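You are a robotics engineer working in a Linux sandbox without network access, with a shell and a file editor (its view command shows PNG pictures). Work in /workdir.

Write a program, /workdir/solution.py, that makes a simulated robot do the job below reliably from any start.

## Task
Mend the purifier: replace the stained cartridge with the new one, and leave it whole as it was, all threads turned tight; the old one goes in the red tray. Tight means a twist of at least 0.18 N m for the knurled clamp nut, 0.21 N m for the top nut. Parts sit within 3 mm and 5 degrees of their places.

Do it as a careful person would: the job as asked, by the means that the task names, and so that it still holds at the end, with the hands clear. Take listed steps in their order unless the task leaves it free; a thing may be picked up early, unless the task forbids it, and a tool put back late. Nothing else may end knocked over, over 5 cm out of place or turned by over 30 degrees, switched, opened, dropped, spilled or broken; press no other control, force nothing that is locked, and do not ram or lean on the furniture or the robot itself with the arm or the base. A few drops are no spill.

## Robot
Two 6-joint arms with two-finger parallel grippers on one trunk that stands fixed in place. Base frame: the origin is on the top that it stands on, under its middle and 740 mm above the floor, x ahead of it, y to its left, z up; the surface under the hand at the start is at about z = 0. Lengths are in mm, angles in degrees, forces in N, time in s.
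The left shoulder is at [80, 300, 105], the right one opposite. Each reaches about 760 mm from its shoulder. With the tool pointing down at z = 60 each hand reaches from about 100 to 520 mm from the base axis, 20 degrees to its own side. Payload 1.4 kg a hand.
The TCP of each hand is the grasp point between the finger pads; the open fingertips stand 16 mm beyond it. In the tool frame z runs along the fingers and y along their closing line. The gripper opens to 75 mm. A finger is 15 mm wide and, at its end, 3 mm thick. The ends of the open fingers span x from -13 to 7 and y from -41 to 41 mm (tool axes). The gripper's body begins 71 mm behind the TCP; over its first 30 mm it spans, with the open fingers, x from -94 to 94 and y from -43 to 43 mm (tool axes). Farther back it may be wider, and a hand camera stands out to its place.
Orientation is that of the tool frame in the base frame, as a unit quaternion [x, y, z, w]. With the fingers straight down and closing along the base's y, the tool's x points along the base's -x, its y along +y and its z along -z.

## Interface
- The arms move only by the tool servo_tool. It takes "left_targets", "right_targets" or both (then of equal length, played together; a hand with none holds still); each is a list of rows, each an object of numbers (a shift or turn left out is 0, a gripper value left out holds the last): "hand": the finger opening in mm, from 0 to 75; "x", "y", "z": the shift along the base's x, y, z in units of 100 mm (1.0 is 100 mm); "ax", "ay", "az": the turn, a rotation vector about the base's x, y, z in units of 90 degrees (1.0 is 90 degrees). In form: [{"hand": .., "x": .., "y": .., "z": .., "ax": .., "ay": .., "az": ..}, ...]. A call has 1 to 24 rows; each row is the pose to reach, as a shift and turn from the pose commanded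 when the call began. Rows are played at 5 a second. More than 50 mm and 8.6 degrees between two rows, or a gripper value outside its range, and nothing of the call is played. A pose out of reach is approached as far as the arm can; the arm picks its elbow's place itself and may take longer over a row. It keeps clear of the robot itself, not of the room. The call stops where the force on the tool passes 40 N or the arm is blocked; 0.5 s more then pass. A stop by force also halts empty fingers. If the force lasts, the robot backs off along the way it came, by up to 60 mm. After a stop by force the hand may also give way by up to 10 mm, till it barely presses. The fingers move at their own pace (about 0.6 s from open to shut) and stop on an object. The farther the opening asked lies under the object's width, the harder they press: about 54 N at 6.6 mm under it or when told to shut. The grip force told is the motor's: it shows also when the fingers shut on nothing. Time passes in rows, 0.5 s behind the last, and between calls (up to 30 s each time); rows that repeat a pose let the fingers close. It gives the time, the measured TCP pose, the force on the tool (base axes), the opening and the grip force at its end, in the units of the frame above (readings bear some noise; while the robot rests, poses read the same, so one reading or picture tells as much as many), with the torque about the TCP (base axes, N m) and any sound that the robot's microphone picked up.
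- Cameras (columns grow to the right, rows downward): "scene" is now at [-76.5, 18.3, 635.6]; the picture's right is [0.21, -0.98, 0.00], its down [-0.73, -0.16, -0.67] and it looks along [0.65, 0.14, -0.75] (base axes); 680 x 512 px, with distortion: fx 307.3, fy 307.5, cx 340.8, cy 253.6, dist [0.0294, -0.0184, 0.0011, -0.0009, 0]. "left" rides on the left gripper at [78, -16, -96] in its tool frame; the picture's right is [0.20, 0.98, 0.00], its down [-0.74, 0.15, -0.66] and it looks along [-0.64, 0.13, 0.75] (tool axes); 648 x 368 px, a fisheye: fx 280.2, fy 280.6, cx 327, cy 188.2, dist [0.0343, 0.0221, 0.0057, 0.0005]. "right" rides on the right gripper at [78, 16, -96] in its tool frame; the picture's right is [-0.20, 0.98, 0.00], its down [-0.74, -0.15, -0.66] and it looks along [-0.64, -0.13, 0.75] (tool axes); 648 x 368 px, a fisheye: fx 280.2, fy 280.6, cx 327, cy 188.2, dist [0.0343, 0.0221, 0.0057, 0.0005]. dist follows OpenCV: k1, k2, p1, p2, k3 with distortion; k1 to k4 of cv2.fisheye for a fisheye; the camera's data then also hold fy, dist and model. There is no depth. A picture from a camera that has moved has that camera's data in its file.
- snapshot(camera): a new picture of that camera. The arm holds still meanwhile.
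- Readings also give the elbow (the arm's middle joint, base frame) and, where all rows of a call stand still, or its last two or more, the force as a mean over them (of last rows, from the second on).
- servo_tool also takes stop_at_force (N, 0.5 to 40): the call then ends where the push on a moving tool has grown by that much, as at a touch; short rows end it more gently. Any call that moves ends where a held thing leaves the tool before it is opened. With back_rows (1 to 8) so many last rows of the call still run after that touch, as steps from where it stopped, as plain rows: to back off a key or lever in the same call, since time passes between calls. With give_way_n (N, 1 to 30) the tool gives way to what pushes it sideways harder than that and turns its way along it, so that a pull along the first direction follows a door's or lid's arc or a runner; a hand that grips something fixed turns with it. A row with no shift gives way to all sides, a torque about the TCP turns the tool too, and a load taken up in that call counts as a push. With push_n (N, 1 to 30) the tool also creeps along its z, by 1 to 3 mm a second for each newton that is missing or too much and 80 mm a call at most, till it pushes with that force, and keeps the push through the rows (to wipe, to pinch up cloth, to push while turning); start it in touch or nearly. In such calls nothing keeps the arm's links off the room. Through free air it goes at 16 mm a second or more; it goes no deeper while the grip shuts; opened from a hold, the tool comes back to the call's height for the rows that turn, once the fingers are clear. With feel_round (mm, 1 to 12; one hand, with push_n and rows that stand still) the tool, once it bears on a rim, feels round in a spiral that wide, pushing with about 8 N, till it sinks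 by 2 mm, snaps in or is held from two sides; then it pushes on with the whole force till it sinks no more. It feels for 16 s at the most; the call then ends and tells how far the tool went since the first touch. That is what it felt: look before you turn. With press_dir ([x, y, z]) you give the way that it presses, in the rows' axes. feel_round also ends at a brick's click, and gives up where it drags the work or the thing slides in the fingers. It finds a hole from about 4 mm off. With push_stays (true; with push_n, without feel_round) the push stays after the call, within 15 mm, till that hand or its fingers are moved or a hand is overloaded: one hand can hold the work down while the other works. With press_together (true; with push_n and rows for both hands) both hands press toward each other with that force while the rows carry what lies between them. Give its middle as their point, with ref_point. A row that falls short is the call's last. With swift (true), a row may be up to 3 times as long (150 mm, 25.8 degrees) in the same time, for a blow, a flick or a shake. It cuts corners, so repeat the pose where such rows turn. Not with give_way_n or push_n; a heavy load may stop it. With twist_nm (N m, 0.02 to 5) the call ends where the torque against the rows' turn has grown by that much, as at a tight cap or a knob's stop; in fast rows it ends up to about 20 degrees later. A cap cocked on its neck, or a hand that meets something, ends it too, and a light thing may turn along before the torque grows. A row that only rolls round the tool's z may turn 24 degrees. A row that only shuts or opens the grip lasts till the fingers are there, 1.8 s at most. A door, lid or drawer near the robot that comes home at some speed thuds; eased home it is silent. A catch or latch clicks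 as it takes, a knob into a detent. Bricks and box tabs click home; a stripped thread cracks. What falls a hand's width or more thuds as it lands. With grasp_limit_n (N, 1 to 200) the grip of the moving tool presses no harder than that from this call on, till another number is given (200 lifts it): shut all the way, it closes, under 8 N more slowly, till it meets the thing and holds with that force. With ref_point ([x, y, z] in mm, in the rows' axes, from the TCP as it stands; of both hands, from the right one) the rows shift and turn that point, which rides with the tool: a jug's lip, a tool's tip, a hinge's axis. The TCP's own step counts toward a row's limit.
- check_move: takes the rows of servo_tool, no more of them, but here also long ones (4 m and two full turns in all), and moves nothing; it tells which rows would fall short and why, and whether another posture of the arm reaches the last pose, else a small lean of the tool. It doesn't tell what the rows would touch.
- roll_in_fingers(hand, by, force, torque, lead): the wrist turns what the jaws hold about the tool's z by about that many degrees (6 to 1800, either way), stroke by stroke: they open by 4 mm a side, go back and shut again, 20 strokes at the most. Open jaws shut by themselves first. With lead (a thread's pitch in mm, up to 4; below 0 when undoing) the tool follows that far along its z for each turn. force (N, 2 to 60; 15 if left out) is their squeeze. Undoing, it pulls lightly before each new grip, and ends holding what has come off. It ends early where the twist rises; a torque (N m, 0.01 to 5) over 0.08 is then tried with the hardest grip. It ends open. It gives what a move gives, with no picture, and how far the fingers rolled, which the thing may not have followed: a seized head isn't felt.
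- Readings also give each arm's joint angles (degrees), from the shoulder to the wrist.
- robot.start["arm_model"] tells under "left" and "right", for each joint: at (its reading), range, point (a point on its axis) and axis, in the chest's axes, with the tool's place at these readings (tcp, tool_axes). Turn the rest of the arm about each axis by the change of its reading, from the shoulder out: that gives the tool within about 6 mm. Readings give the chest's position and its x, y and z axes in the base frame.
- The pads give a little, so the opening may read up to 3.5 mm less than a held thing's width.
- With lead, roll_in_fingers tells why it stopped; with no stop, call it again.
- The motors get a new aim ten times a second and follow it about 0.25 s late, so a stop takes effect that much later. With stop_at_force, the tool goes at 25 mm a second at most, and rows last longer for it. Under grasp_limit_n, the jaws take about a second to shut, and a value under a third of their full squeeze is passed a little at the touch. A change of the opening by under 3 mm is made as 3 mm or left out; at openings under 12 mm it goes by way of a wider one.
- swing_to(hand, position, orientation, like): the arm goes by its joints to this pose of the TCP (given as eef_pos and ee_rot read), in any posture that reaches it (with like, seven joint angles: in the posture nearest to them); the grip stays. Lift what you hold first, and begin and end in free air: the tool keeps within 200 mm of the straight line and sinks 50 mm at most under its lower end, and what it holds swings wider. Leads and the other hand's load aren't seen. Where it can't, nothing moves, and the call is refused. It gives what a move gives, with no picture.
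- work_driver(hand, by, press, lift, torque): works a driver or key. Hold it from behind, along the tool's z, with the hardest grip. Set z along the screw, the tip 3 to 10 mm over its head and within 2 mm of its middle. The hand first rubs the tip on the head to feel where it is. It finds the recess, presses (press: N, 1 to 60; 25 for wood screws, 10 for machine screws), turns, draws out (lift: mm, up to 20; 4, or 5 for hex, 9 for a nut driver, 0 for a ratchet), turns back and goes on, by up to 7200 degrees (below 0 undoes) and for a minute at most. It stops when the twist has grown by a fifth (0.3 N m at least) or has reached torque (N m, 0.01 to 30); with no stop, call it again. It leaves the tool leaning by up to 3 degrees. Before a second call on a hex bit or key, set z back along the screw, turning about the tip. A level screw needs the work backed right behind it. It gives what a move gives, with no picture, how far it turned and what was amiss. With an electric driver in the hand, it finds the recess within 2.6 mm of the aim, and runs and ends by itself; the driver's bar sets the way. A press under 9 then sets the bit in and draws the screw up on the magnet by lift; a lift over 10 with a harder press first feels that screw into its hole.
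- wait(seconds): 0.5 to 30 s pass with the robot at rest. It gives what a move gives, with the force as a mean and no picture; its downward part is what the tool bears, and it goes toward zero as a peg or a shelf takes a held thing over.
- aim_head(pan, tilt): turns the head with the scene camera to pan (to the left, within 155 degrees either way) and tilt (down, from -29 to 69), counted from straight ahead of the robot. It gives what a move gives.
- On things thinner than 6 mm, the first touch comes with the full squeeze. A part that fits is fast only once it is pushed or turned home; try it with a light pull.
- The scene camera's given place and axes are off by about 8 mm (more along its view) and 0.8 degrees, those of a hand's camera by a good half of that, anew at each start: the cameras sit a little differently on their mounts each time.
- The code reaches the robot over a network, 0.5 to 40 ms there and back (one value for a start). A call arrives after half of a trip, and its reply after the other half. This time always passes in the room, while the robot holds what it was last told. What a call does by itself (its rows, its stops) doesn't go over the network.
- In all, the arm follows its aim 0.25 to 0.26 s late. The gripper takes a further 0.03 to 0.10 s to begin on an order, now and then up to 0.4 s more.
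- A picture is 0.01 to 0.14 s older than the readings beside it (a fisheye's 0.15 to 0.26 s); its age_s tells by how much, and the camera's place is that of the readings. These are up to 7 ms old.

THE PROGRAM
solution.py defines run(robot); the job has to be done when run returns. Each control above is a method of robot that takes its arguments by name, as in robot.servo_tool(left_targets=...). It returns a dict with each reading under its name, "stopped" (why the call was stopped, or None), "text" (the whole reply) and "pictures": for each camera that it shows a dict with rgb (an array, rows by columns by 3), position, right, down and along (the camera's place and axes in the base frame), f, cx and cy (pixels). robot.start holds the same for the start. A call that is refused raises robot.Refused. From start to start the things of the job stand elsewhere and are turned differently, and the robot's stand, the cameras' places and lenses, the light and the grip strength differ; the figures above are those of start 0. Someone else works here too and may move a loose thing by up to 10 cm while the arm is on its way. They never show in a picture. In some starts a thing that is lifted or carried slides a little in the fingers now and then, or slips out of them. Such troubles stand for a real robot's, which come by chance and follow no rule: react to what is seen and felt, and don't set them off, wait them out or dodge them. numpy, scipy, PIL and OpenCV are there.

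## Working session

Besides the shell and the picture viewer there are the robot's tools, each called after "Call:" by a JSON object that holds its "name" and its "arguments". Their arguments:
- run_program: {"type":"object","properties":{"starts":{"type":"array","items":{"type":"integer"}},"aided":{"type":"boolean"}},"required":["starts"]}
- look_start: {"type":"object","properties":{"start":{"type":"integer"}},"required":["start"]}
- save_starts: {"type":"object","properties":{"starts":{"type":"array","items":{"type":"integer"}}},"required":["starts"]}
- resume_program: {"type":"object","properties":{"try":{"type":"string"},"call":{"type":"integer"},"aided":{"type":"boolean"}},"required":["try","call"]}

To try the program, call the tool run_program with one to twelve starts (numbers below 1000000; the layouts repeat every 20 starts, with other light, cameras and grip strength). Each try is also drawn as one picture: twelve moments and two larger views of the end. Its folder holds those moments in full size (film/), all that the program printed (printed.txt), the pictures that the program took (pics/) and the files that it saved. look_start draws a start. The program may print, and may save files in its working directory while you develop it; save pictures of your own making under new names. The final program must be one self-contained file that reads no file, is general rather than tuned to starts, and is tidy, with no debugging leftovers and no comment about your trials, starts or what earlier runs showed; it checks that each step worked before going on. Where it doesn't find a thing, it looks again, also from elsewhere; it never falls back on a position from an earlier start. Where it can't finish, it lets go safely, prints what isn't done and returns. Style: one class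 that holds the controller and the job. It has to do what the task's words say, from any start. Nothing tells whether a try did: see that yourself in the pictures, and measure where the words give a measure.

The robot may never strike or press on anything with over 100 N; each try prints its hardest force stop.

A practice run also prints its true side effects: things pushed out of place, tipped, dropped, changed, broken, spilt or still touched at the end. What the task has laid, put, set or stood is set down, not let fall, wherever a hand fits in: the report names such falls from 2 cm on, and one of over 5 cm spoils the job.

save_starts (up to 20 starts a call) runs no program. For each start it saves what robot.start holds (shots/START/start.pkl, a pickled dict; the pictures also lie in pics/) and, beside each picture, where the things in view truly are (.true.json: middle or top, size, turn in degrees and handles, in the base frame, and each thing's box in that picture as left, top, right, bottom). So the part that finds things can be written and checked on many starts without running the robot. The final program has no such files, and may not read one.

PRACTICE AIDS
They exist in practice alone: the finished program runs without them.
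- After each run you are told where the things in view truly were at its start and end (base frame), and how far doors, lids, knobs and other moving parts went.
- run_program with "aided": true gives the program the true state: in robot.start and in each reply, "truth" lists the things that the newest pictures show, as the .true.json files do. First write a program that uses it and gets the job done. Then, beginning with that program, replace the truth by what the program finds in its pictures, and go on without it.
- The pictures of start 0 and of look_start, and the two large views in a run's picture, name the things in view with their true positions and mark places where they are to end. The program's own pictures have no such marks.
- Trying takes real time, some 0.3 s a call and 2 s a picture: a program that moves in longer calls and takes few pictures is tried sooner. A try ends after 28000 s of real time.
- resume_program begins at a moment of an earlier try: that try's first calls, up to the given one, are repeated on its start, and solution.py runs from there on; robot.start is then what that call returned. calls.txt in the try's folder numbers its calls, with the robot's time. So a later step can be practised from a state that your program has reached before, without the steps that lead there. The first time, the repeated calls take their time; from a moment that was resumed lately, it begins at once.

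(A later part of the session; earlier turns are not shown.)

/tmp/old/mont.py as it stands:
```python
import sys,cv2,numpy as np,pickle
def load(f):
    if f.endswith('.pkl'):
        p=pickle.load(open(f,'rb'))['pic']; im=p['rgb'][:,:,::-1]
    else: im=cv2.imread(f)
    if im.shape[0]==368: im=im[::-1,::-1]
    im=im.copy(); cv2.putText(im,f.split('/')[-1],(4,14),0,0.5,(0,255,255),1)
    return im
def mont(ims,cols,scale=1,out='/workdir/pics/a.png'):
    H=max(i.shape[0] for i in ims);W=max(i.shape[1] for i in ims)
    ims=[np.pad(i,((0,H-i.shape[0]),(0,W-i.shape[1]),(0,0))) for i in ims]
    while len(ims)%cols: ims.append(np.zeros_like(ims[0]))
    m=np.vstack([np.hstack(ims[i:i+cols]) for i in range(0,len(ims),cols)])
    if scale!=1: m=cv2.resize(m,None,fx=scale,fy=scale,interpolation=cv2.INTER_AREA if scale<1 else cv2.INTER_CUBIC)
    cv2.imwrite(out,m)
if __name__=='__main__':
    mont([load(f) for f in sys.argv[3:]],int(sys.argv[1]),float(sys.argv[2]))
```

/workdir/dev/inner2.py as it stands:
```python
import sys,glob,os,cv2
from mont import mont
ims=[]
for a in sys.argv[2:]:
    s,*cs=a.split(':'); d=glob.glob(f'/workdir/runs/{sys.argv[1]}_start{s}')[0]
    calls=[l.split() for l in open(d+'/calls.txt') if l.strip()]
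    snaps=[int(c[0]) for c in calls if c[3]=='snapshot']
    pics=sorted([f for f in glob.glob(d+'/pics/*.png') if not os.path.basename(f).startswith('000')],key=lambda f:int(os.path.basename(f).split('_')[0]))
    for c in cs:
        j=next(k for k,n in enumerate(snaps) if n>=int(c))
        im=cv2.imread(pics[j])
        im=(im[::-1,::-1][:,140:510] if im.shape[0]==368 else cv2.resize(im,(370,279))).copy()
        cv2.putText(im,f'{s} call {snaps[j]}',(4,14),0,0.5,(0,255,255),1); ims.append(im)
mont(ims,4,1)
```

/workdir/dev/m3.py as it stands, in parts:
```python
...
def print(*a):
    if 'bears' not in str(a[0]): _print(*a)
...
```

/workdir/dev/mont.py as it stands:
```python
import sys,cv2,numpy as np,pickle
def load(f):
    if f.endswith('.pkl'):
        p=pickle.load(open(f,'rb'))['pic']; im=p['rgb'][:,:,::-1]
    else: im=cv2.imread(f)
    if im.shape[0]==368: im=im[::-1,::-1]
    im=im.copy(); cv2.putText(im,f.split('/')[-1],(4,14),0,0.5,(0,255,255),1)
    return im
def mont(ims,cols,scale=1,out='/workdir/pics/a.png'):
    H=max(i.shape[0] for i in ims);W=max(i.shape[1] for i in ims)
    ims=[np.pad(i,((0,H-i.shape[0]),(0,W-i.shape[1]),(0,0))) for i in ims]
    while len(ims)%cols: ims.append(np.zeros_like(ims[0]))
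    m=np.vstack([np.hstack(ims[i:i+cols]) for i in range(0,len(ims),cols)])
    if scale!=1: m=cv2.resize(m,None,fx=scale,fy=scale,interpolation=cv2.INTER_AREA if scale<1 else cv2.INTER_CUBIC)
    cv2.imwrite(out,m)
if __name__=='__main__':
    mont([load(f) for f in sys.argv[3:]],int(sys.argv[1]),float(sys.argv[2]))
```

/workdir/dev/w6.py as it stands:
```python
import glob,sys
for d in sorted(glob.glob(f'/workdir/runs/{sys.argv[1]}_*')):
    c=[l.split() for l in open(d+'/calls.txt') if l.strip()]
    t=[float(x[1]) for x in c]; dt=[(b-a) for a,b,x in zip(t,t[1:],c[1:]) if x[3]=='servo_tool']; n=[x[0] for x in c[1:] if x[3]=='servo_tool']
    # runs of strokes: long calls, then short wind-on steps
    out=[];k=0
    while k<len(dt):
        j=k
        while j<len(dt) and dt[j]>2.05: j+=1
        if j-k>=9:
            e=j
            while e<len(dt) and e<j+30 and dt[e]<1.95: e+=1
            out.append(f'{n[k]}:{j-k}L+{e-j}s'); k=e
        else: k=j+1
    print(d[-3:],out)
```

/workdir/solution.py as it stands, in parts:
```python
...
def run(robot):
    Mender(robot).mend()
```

Call:
{"name": "run_program", "arguments": {"starts": [132,133,134,135,136,137,138,139,140,141,142,143], "aided": false}}

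```text
start 132: the program ran to its end; ended at 826 s after 481 calls; force stops 0; side effects: none; picture: runs/039_start132/film.png
truly, at the start (base frame, mm): purifier foot middle [190.0, 67.0, 72.0], turned -61.0 degrees; new cartridge middle [312.0, 241.0, 19.0], turned 9.0 degrees; purifier housing middle [184.0, 78.0, 79.0], turned -61.0 degrees; top nut middle [184.0, 78.0, 143.0], turned -61.0 degrees; scrap top [266.0, -175.0, 4.0], turned -96.0 degrees; purifier leaflet middle [534.0, 241.0, 133.0], turned -88.0 degrees; spare board middle [260.0, 340.0, 10.0], turned -90.0 degrees; red tray middle [266.0, -175.0, 15.0], turned -96.0 degrees
truly, at the end (base frame, mm): purifier foot middle [187.0, 70.0, 72.0], turned -60.0 degrees; purifier housing middle [182.0, 81.0, 79.0], turned -60.0 degrees; top nut middle [181.0, 80.0, 143.0], turned 0.0 degrees; stained cartridge middle [267.0, -175.0, 39.0], turned -119.0 degrees; scrap top [266.0, -175.0, 4.0], turned -96.0 degrees; spare board middle [260.0, 340.0, 10.0], turned -90.0 degrees; red tray middle [266.0, -175.0, 15.0], turned -96.0 degrees; purifier leaflet middle [542.0, 241.0, 133.0], turned -89.0 degrees
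The clamp nut bears a twist of 0.43 N m.
The top nut bears a twist of 0.45 N m.
The purifier is mended.

start 133: the program ran to its end; ended at 807 s after 463 calls; force stops 0; side effects: none; picture: runs/039_start133/film.png
truly, at the start (base frame, mm): purifier foot middle [257.0, -50.0, 72.0], turned -124.0 degrees; new cartridge middle [369.0, 187.0, 19.0], turned -88.0 degrees; purifier housing middle [264.0, -39.0, 79.0], turned -124.0 degrees; top nut middle [264.0, -39.0, 143.0], turned -124.0 degrees; scrap top [267.0, -262.0, 4.0], turned -87.0 degrees; red tray middle [267.0, -262.0, 15.0], turned -87.0 degrees; purifier leaflet middle [524.0, 151.0, 133.0], turned -86.0 degrees; spare board middle [260.0, 190.0, 10.0], turned -90.0 degrees
truly, at the end (base frame, mm): purifier foot middle [258.0, -51.0, 72.0], turned -122.0 degrees; new cartridge middle [264.0, -41.0, 59.0], turned -6.0 degrees; pressure disc middle [264.0, -41.0, 100.0], turned -135.0 degrees; purifier housing middle [264.0, -42.0, 79.0], turned -126.0 degrees; knurled clamp nut middle [265.0, -41.0, 113.0], turned -91.0 degrees; top nut middle [265.0, -41.0, 143.0], turned -180.0 degrees; stained cartridge middle [266.0, -262.0, 39.0], turned 150.0 degrees; scrap top [267.0, -262.0, 4.0], turned -87.0 degrees; red tray middle [267.0, -262.0, 15.0], turned -87.0 degrees; spare board middle [260.0, 190.0, 10.0], turned -90.0 degrees; purifier leaflet middle [524.0, 151.0, 133.0], turned -86.0 degrees
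The clamp nut bears a twist of 0.48 N m.
The top nut bears a twist of 0.48 N m.
The purifier is mended.

start 134: the program ran to its end; ended at 839 s after 490 calls; force stops 0; side effects: none; picture: runs/039_start134/film.png
truly, at the start (base frame, mm): purifier foot middle [320.0, -82.0, 72.0], turned -126.0 degrees; new cartridge middle [356.0, 204.0, 19.0], turned -86.0 degrees; purifier housing middle [327.0, -72.0, 79.0], turned -126.0 degrees; top nut middle [327.0, -72.0, 143.0], turned -126.0 degrees; scrap top [253.0, -294.0, 4.0], turned -89.0 degrees; red tray middle [253.0, -294.0, 15.0], turned -89.0 degrees; spare board middle [260.0, 190.0, 10.0], turned -90.0 degrees; purifier leaflet middle [552.0, 147.0, 133.0], turned -85.0 degrees
truly, at the end (base frame, mm): purifier foot middle [320.0, -82.0, 72.0], turned -126.0 degrees; new cartridge middle [327.0, -72.0, 59.0], turned -92.0 degrees; purifier housing middle [326.0, -72.0, 79.0], turned -110.0 degrees; top nut middle [327.0, -72.0, 143.0], turned -159.0 degrees; stained cartridge middle [252.0, -295.0, 39.0], turned 135.0 degrees; scrap top [253.0, -294.0, 4.0], turned -89.0 degrees; red tray middle [253.0, -294.0, 15.0], turned -89.0 degrees; spare board middle [260.0, 190.0, 10.0], turned -90.0 degrees; purifier leaflet middle [552.0, 147.0, 133.0], turned -85.0 degrees
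The clamp nut bears a twist of 0.54 N m.
The top nut bears a twist of 0.45 N m.
The purifier is mended.

start 135: the program ran to its end; ended at 783 s after 455 calls; force stops 0; side effects: none; picture: runs/039_start135/film.png
truly, at the start (base frame, mm): purifier foot middle [286.0, -47.0, 72.0], turned -115.0 degrees; new cartridge middle [286.0, 157.0, 43.0], turned -79.0 degrees; purifier housing middle [292.0, -36.0, 79.0], turned -115.0 degrees; top nut middle [292.0, -36.0, 143.0], turned -115.0 degrees; scrap top [250.0, -278.0, 4.0], turned -104.0 degrees; red tray middle [250.0, -278.0, 15.0], turned -104.0 degrees; spare board middle [260.0, 190.0, 10.0], turned -90.0 degrees; purifier leaflet middle [550.0, 86.0, 133.0], turned -87.0 degrees
truly, at the end (base frame, mm): purifier foot middle [287.0, -47.0, 72.0], turned -115.0 degrees; new cartridge middle [292.0, -36.0, 59.0], turned -119.0 degrees; pressure disc middle [291.0, -36.0, 100.0], turned -111.0 degrees; purifier housing middle [291.0, -35.0, 79.0], turned -115.0 degrees; top nut middle [292.0, -36.0, 143.0], turned -134.0 degrees; stained cartridge middle [250.0, -277.0, 39.0], turned 143.0 degrees; scrap top [250.0, -278.0, 4.0], turned -104.0 degrees; red tray middle [250.0, -278.0, 15.0], turned -104.0 degrees; spare board middle [260.0, 190.0, 10.0], turned -90.0 degrees; purifier leaflet middle [550.0, 86.0, 133.0], turned -87.0 degrees
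The clamp nut bears a twist of 0.50 N m.
The top nut bears a twist of 0.43 N m.
The purifier is mended.

start 136: the program ran to its end; ended at 811 s after 467 calls; force stops 0; side effects: none; picture: runs/039_start136/film.png
truly, at the start (base frame, mm): purifier foot middle [178.0, -76.0, 72.0], turned -70.0 degrees; new cartridge middle [242.0, 142.0, 43.0], turned 81.0 degrees; purifier housing middle [174.0, -65.0, 79.0], turned -70.0 degrees; top nut middle [174.0, -65.0, 143.0], turned -70.0 degrees; scrap top [216.0, -354.0, 4.0], turned -63.0 degrees; red tray middle [216.0, -354.0, 15.0], turned -63.0 degrees; purifier leaflet middle [478.0, 64.0, 133.0], turned -94.0 degrees; spare board middle [210.0, 140.0, 10.0], turned -90.0 degrees
truly, at the end (base frame, mm): purifier foot middle [178.0, -76.0, 72.0], turned -69.0 degrees; purifier housing middle [172.0, -66.0, 79.0], turned -70.0 degrees; top nut middle [173.0, -65.0, 143.0], turned -71.0 degrees; stained cartridge middle [215.0, -352.0, 39.0], turned 138.0 degrees; scrap top [216.0, -354.0, 4.0], turned -63.0 degrees; red tray middle [216.0, -354.0, 15.0], turned -63.0 degrees; spare board middle [210.0, 140.0, 10.0], turned -90.0 degrees; purifier leaflet middle [478.0, 64.0, 133.0], turned -94.0 degrees
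The clamp nut bears a twist of 0.51 N m.
The top nut bears a twist of 0.40 N m.
The purifier is mended.

start 137: the program ran to its end; ended at 806 s after 481 calls; force stops 0; side effects: none; picture: runs/039_start137/film.png
truly, at the start (base frame, mm): purifier foot middle [346.0, 142.0, 72.0], turned -94.0 degrees; new cartridge middle [423.0, 392.0, 19.0], turned 142.0 degrees; purifier housing middle [347.0, 154.0, 79.0], turned -94.0 degrees; top nut middle [347.0, 154.0, 143.0], turned -94.0 degrees; scrap top [314.0, -175.0, 4.0], turned -59.0 degrees; spare board middle [310.0, 340.0, 10.0], turned -90.0 degrees; purifier leaflet middle [574.0, 262.0, 133.0], turned -103.0 degrees; red tray middle [314.0, -175.0, 15.0], turned -59.0 degrees
truly, at the end (base frame, mm): purifier foot middle [345.0, 141.0, 72.0], turned -94.0 degrees; purifier housing middle [347.0, 154.0, 79.0], turned -98.0 degrees; top nut middle [346.0, 153.0, 143.0], turned -33.0 degrees; stained cartridge middle [311.0, -173.0, 39.0], turned -130.0 degrees; scrap top [314.0, -175.0, 4.0], turned -59.0 degrees; spare board middle [310.0, 340.0, 10.0], turned -90.0 degrees; red tray middle [314.0, -175.0, 15.0], turned -59.0 degrees; purifier leaflet middle [574.0, 262.0, 133.0], turned -103.0 degrees
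The clamp nut bears a twist of 0.49 N m.
The top nut bears a twist of 0.36 N m.
The purifier is mended.

start 138: the program ran to its end; ended at 781 s after 461 calls; force stops 0; side effects: none; picture: runs/039_start138/film.png
truly, at the start (base frame, mm): purifier foot middle [275.0, 26.0, 72.0], turned -126.0 degrees; new cartridge middle [310.0, 190.0, 43.0], turned -90.0 degrees; purifier housing middle [282.0, 36.0, 79.0], turned -126.0 degrees; top nut middle [282.0, 36.0, 143.0], turned -126.0 degrees; scrap top [301.0, -314.0, 4.0], turned -99.0 degrees; red tray middle [301.0, -314.0, 15.0], turned -99.0 degrees; spare board middle [310.0, 190.0, 10.0], turned -90.0 degrees; purifier leaflet middle [588.0, 41.0, 133.0], turned -96.0 degrees
truly, at the end (base frame, mm): purifier foot middle [275.0, 27.0, 72.0], turned -127.0 degrees; purifier housing middle [281.0, 37.0, 79.0], turned -126.0 degrees; top nut middle [282.0, 36.0, 143.0], turned -74.0 degrees; stained cartridge middle [300.0, -315.0, 39.0], turned 161.0 degrees; scrap top [301.0, -314.0, 4.0], turned -99.0 degrees; red tray middle [301.0, -314.0, 15.0], turned -99.0 degrees; spare board middle [306.0, 192.0, 10.0], turned -90.0 degrees
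The clamp nut bears a twist of 0.49 N m.
The top nut bears a twist of 0.42 N m.
The purifier is mended.

start 139: the program ran to its end; ended at 790 s after 449 calls; force stops 0; side effects: none; picture: runs/039_start139/film.png
truly, at the start (base frame, mm): purifier foot middle [214.0, 42.0, 72.0], turned -64.0 degrees; new cartridge middle [332.0, 209.0, 43.0], turned -54.0 degrees; purifier housing middle [209.0, 53.0, 79.0], turned -64.0 degrees; top nut middle [209.0, 53.0, 143.0], turned -64.0 degrees; scrap top [304.0, -185.0, 4.0], turned -64.0 degrees; spare board middle [310.0, 240.0, 10.0], turned -90.0 degrees; red tray middle [304.0, -185.0, 15.0], turned -64.0 degrees; purifier leaflet middle [610.0, 116.0, 133.0], turned -92.0 degrees
truly, at the end (base frame, mm): purifier foot middle [213.0, 43.0, 72.0], turned -63.0 degrees; purifier housing middle [209.0, 54.0, 79.0], turned -64.0 degrees; top nut middle [207.0, 53.0, 143.0], turned 6.0 degrees; stained cartridge middle [302.0, -183.0, 39.0], turned -71.0 degrees; scrap top [304.0, -185.0, 4.0], turned -64.0 degrees; spare board middle [310.0, 240.0, 10.0], turned -90.0 degrees; red tray middle [304.0, -185.0, 15.0], turned -64.0 degrees; purifier leaflet middle [610.0, 116.0, 133.0], turned -92.0 degrees
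The clamp nut bears a twist of 0.46 N m.
The top nut bears a twist of 0.46 N m.
The purifier is mended.

start 140: the program ran to its end; ended at 767 s after 452 calls; force stops 0; side effects: none; picture: runs/039_start140/film.png
truly, at the start (base frame, mm): purifier foot middle [288.0, 121.0, 72.0], turned -60.0 degrees; new cartridge middle [345.0, 313.0, 43.0], turned 16.0 degrees; purifier housing middle [282.0, 131.0, 79.0], turned -60.0 degrees; top nut middle [282.0, 131.0, 143.0], turned -60.0 degrees; scrap top [306.0, -109.0, 4.0], turned -112.0 degrees; spare board middle [310.0, 340.0, 10.0], turned -90.0 degrees; purifier leaflet middle [584.0, 268.0, 133.0], turned -92.0 degrees; red tray middle [306.0, -109.0, 15.0], turned -112.0 degrees
truly, at the end (base frame, mm): purifier foot middle [284.0, 121.0, 72.0], turned -57.0 degrees; purifier housing middle [277.0, 132.0, 79.0], turned -51.0 degrees; top nut middle [277.0, 131.0, 143.0], turned 6.0 degrees; stained cartridge middle [306.0, -108.0, 39.0], turned -80.0 degrees; scrap top [306.0, -109.0, 4.0], turned -112.0 degrees; spare board middle [310.0, 340.0, 10.0], turned -90.0 degrees; red tray middle [306.0, -109.0, 15.0], turned -112.0 degrees; purifier leaflet middle [584.0, 268.0, 133.0], turned -92.0 degrees
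The clamp nut bears a twist of 0.44 N m.
The top nut bears a twist of 0.46 N m.
The purifier is mended.

start 141: the program ran to its end; ended at 825 s after 464 calls; force stops 0; side effects: none; picture: runs/039_start141/film.png
truly, at the start (base frame, mm): purifier foot middle [242.0, -68.0, 72.0], turned -122.0 degrees; new cartridge middle [276.0, 286.0, 19.0], turned -169.0 degrees; purifier housing middle [248.0, -58.0, 79.0], turned -122.0 degrees; top nut middle [248.0, -58.0, 143.0], turned -122.0 degrees; scrap top [245.0, -307.0, 4.0], turned -64.0 degrees; purifier leaflet middle [542.0, 209.0, 133.0], turned -87.0 degrees; red tray middle [245.0, -307.0, 15.0], turned -64.0 degrees; spare board middle [260.0, 190.0, 10.0], turned -90.0 degrees
truly, at the end (base frame, mm): purifier foot middle [245.0, -71.0, 72.0], turned -119.0 degrees; new cartridge middle [251.0, -61.0, 59.0], turned 33.0 degrees; pressure disc middle [250.0, -61.0, 100.0], turned -119.0 degrees; purifier housing middle [250.0, -62.0, 79.0], turned -120.0 degrees; knurled clamp nut middle [250.0, -61.0, 113.0], turned -110.0 degrees; top nut middle [250.0, -61.0, 143.0], turned -66.0 degrees; stained cartridge middle [244.0, -307.0, 39.0], turned 126.0 degrees; scrap top [245.0, -307.0, 4.0], turned -64.0 degrees; red tray middle [245.0, -307.0, 15.0], turned -64.0 degrees; spare board middle [260.0, 190.0, 10.0], turned -90.0 degrees; purifier leaflet middle [542.0, 209.0, 133.0], turned -87.0 degrees
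The clamp nut bears a twist of 0.45 N m.
The top nut bears a twist of 0.43 N m.
The purifier is mended.

start 142: the program ran to its end; ended at 764 s after 439 calls; force stops 0; side effects: none; picture: runs/039_start142/film.png
truly, at the start (base frame, mm): purifier foot middle [243.0, 77.0, 72.0], turned -132.0 degrees; new cartridge middle [331.0, 277.0, 43.0], turned -117.0 degrees; purifier housing middle [251.0, 86.0, 79.0], turned -132.0 degrees; top nut middle [251.0, 86.0, 143.0], turned -132.0 degrees; scrap top [304.0, -193.0, 4.0], turned -63.0 degrees; spare board middle [310.0, 240.0, 10.0], turned -90.0 degrees; red tray middle [304.0, -193.0, 15.0], turned -63.0 degrees; purifier leaflet middle [603.0, 161.0, 133.0], turned -85.0 degrees
truly, at the end (base frame, mm): purifier foot middle [243.0, 76.0, 72.0], turned -132.0 degrees; purifier housing middle [250.0, 86.0, 79.0], turned -132.0 degrees; top nut middle [251.0, 85.0, 143.0], turned 171.0 degrees; stained cartridge middle [305.0, -195.0, 39.0], turned -157.0 degrees; scrap top [304.0, -193.0, 4.0], turned -63.0 degrees; spare board middle [310.0, 240.0, 10.0], turned -90.0 degrees; red tray middle [304.0, -193.0, 15.0], turned -63.0 degrees; purifier leaflet middle [603.0, 161.0, 133.0], turned -85.0 degrees
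The clamp nut bears a twist of 0.50 N m.
The top nut bears a twist of 0.35 N m.
The purifier is mended.

start 143: the program ran to its end; ended at 790 s after 469 calls; force stops 0; side effects: none; picture: runs/039_start143/film.png
truly, at the start (base frame, mm): purifier foot middle [191.0, 89.0, 72.0], turned -99.0 degrees; new cartridge middle [404.0, 274.0, 19.0], turned 93.0 degrees; purifier housing middle [193.0, 101.0, 79.0], turned -99.0 degrees; top nut middle [193.0, 101.0, 143.0], turned -99.0 degrees; scrap top [306.0, -205.0, 4.0], turned -68.0 degrees; spare board middle [310.0, 240.0, 10.0], turned -90.0 degrees; red tray middle [306.0, -205.0, 15.0], turned -68.0 degrees; purifier leaflet middle [599.0, 234.0, 133.0], turned -85.0 degrees
truly, at the end (base frame, mm): purifier foot middle [189.0, 92.0, 72.0], turned -96.0 degrees; purifier housing middle [191.0, 104.0, 79.0], turned -97.0 degrees; top nut middle [190.0, 104.0, 143.0], turned -52.0 degrees; stained cartridge middle [309.0, -204.0, 39.0], turned -163.0 degrees; scrap top [306.0, -205.0, 4.0], turned -68.0 degrees; spare board middle [310.0, 240.0, 10.0], turned -90.0 degrees; red tray middle [306.0, -205.0, 15.0], turned -68.0 degrees; purifier leaflet middle [599.0, 234.0, 133.0], turned -85.0 degrees
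The clamp nut bears a twist of 0.50 N m.
The top nut bears a twist of 0.52 N m.
The purifier is mended.
```

```bash
cd /workdir/dev; md5sum ../solution.py final_12.py ../runs/039_start143/solution.py; python w6.py 039; python - <<'E'
import glob,subprocess,re,cv2,os
from mont import mont
args=[];ends=[]
for d in sorted(glob.glob('/workdir/runs/039_*')):
    c=[l.split() for l in open(d+'/calls.txt') if l.strip()]
    t=[float(x[1]) for x in c]; S=[(int(x[0]),b-a) for a,b,x in zip(t,t[1:],c[1:]) if x[3]=='servo_tool']
    runs=[];k=0
    while k<len(S):
        j=k
        while j<len(S) and S[j][1]>2.05: j+=1
        if j-k>=9:
            e=j
            while e<len(S) and S[e][1]<1.95: e+=1
            runs.append((S[k][0],S[e-1][0],e-j)); k=e
        else: k=j+1
    r=[r for r in runs if 270<r[0]<385 and r[2]>3]
    args.append(f'{d[-3:]}:{r[-1][1] if r else 345}')
    im=cv2.imread(d+'/film.png')[660:940,130:530].copy(); cv2.putText(im,d[-3:],(4,16),0,0.6,(0,255,255),2); ends.append(im)
mont(ends,4,1,'/workdir/pics/b.png'); print(args); subprocess.run(['python','inner2.py','039',*args])
E
```

```text
aab528409304466e82227153ed413f95  ../solution.py
aab528409304466e82227153ed413f95  final_12.py
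aab528409304466e82227153ed413f95  ../runs/039_start143/solution.py
132 ['63:29L+1s', '132:29L+1s', '324:31L+9s', '440:31L+9s']
133 ['60:29L+1s', '128:29L+1s', '318:31L+8s', '422:31L+9s']
134 ['64:31L+1s', '134:29L+1s', '330:31L+18s', '448:33L+8s']
135 ['40:31L+1s', '111:29L+1s', '297:31L+4s', '411:35L+8s']
136 ['36:33L+1s', '113:33L+1s', '334:9L+9s', '424:34L+8s']
137 ['65:29L+1s', '132:29L+1s', '310:31L+9s', '421:31L+8s']
138 ['42:29L+1s', '115:29L+1s', '298:31L+18s', '419:31L+8s']
139 ['40:29L+1s', '110:29L+1s', '299:31L+9s', '408:31L+8s']
140 ['36:29L+1s', '101:29L+1s', '289:31L+8s', '411:31L+9s']
141 ['57:29L+1s', '131:29L+1s', '317:31L+8s', '423:31L+9s']
142 ['37:29L+1s', '105:29L+1s', '291:31L+9s', '399:31L+8s']
143 ['58:29L+1s', '125:29L+1s', '301:31L+8s', '426:31L+9s']
['132:371', '133:356', '134:378', '135:335', '136:351', '137:349', '138:351', '139:338', '140:334', '141:355', '142:330', '143:360']
```

View /workdir/pics/a.png

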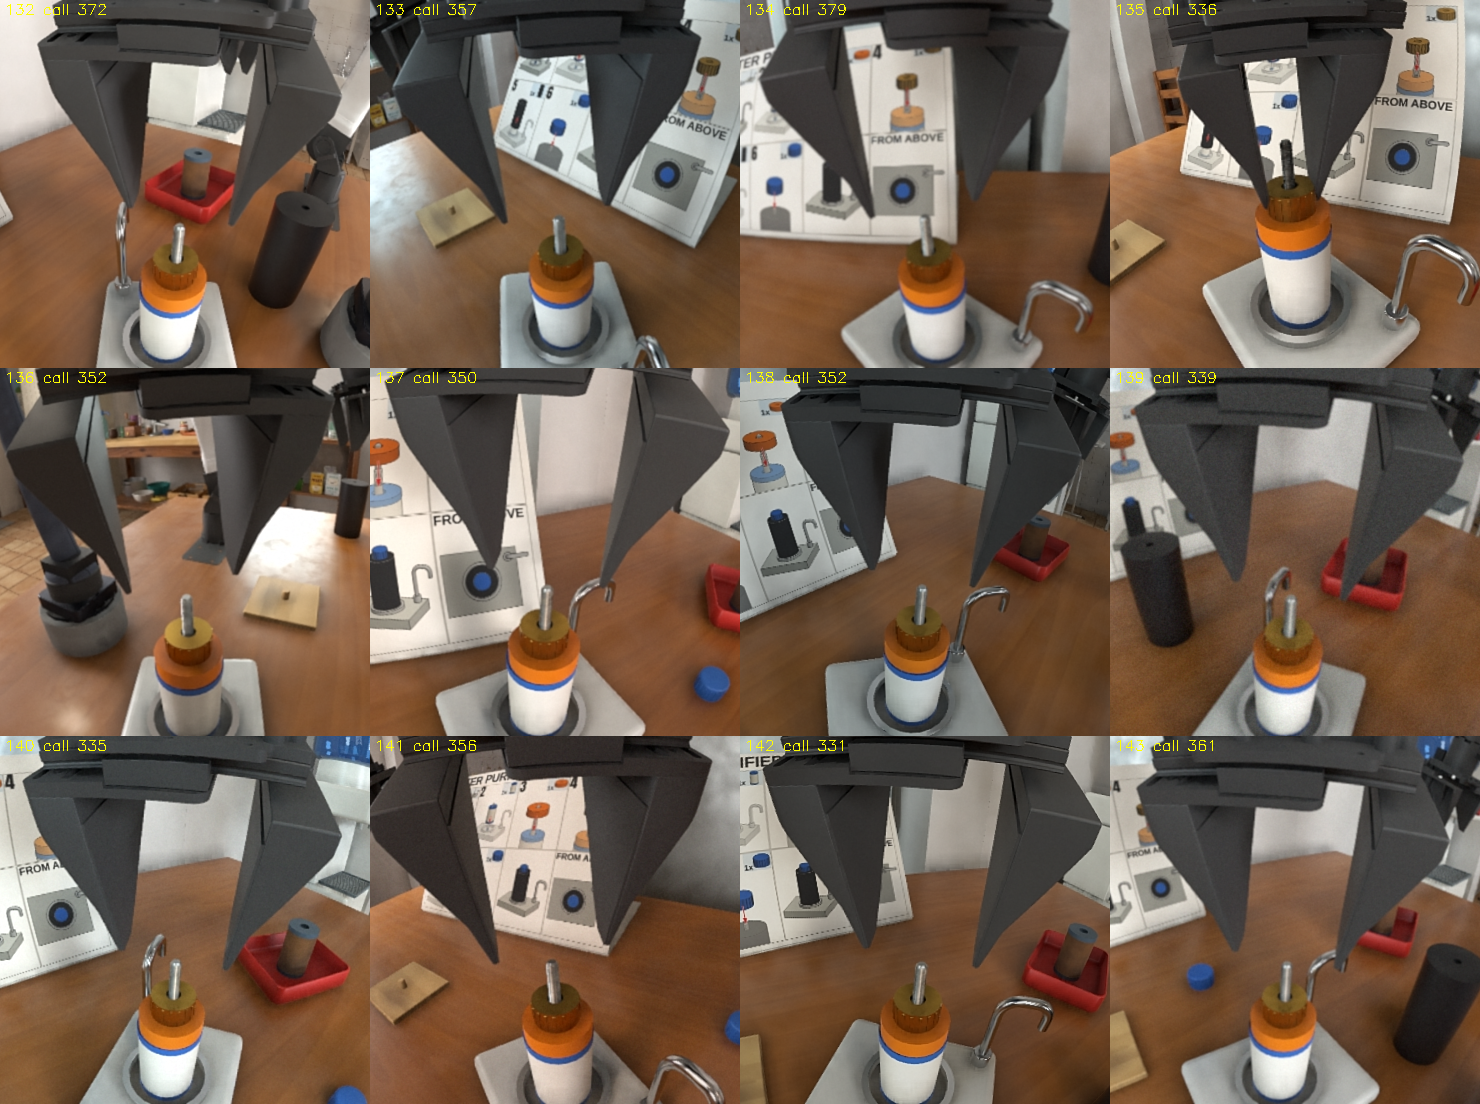

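View /workdir/pics/b.png

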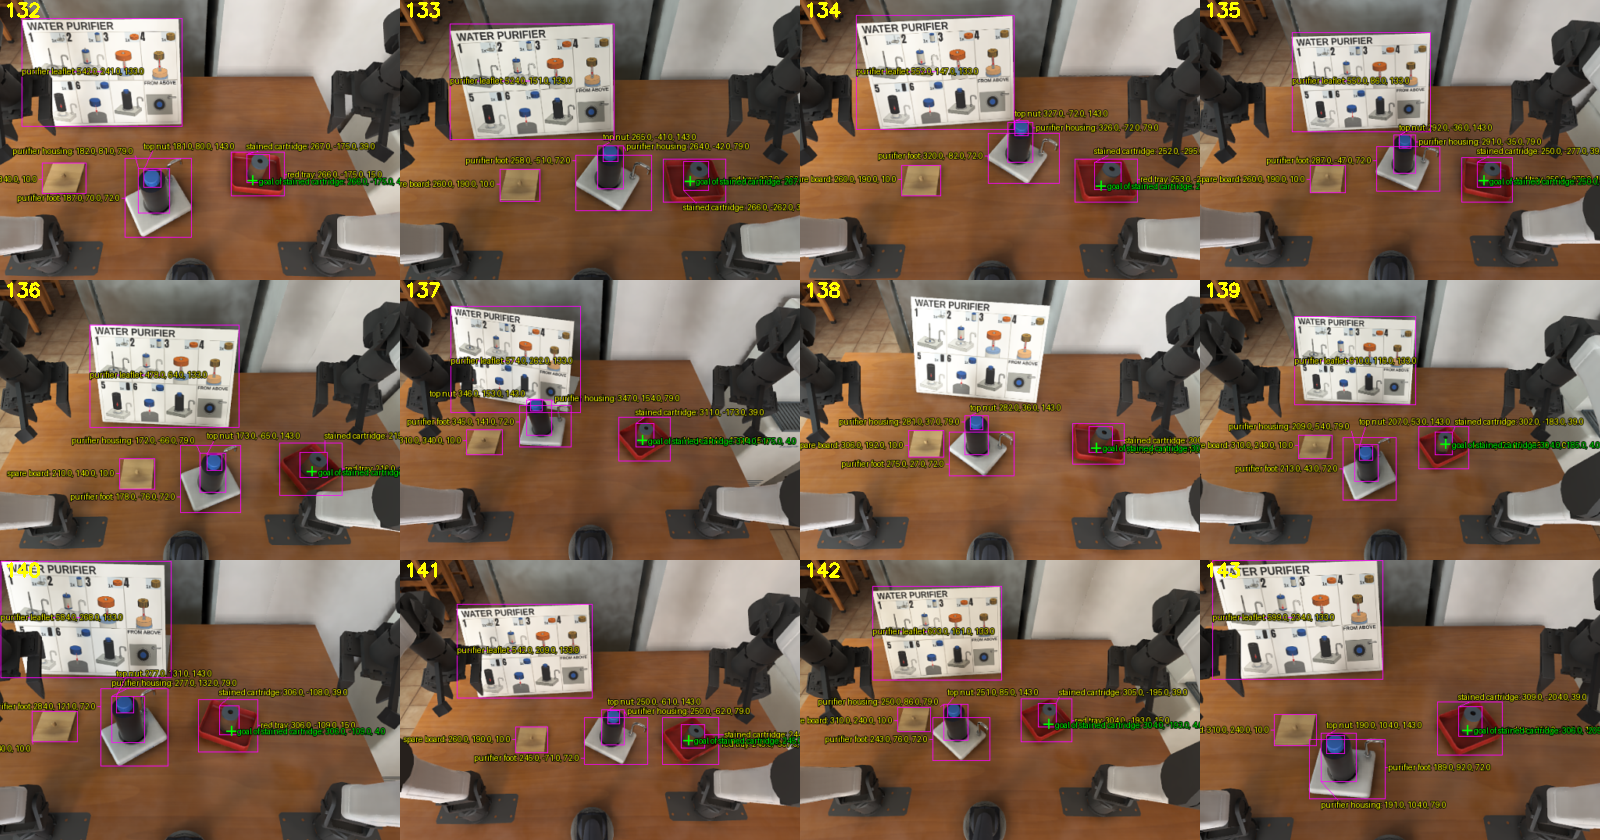

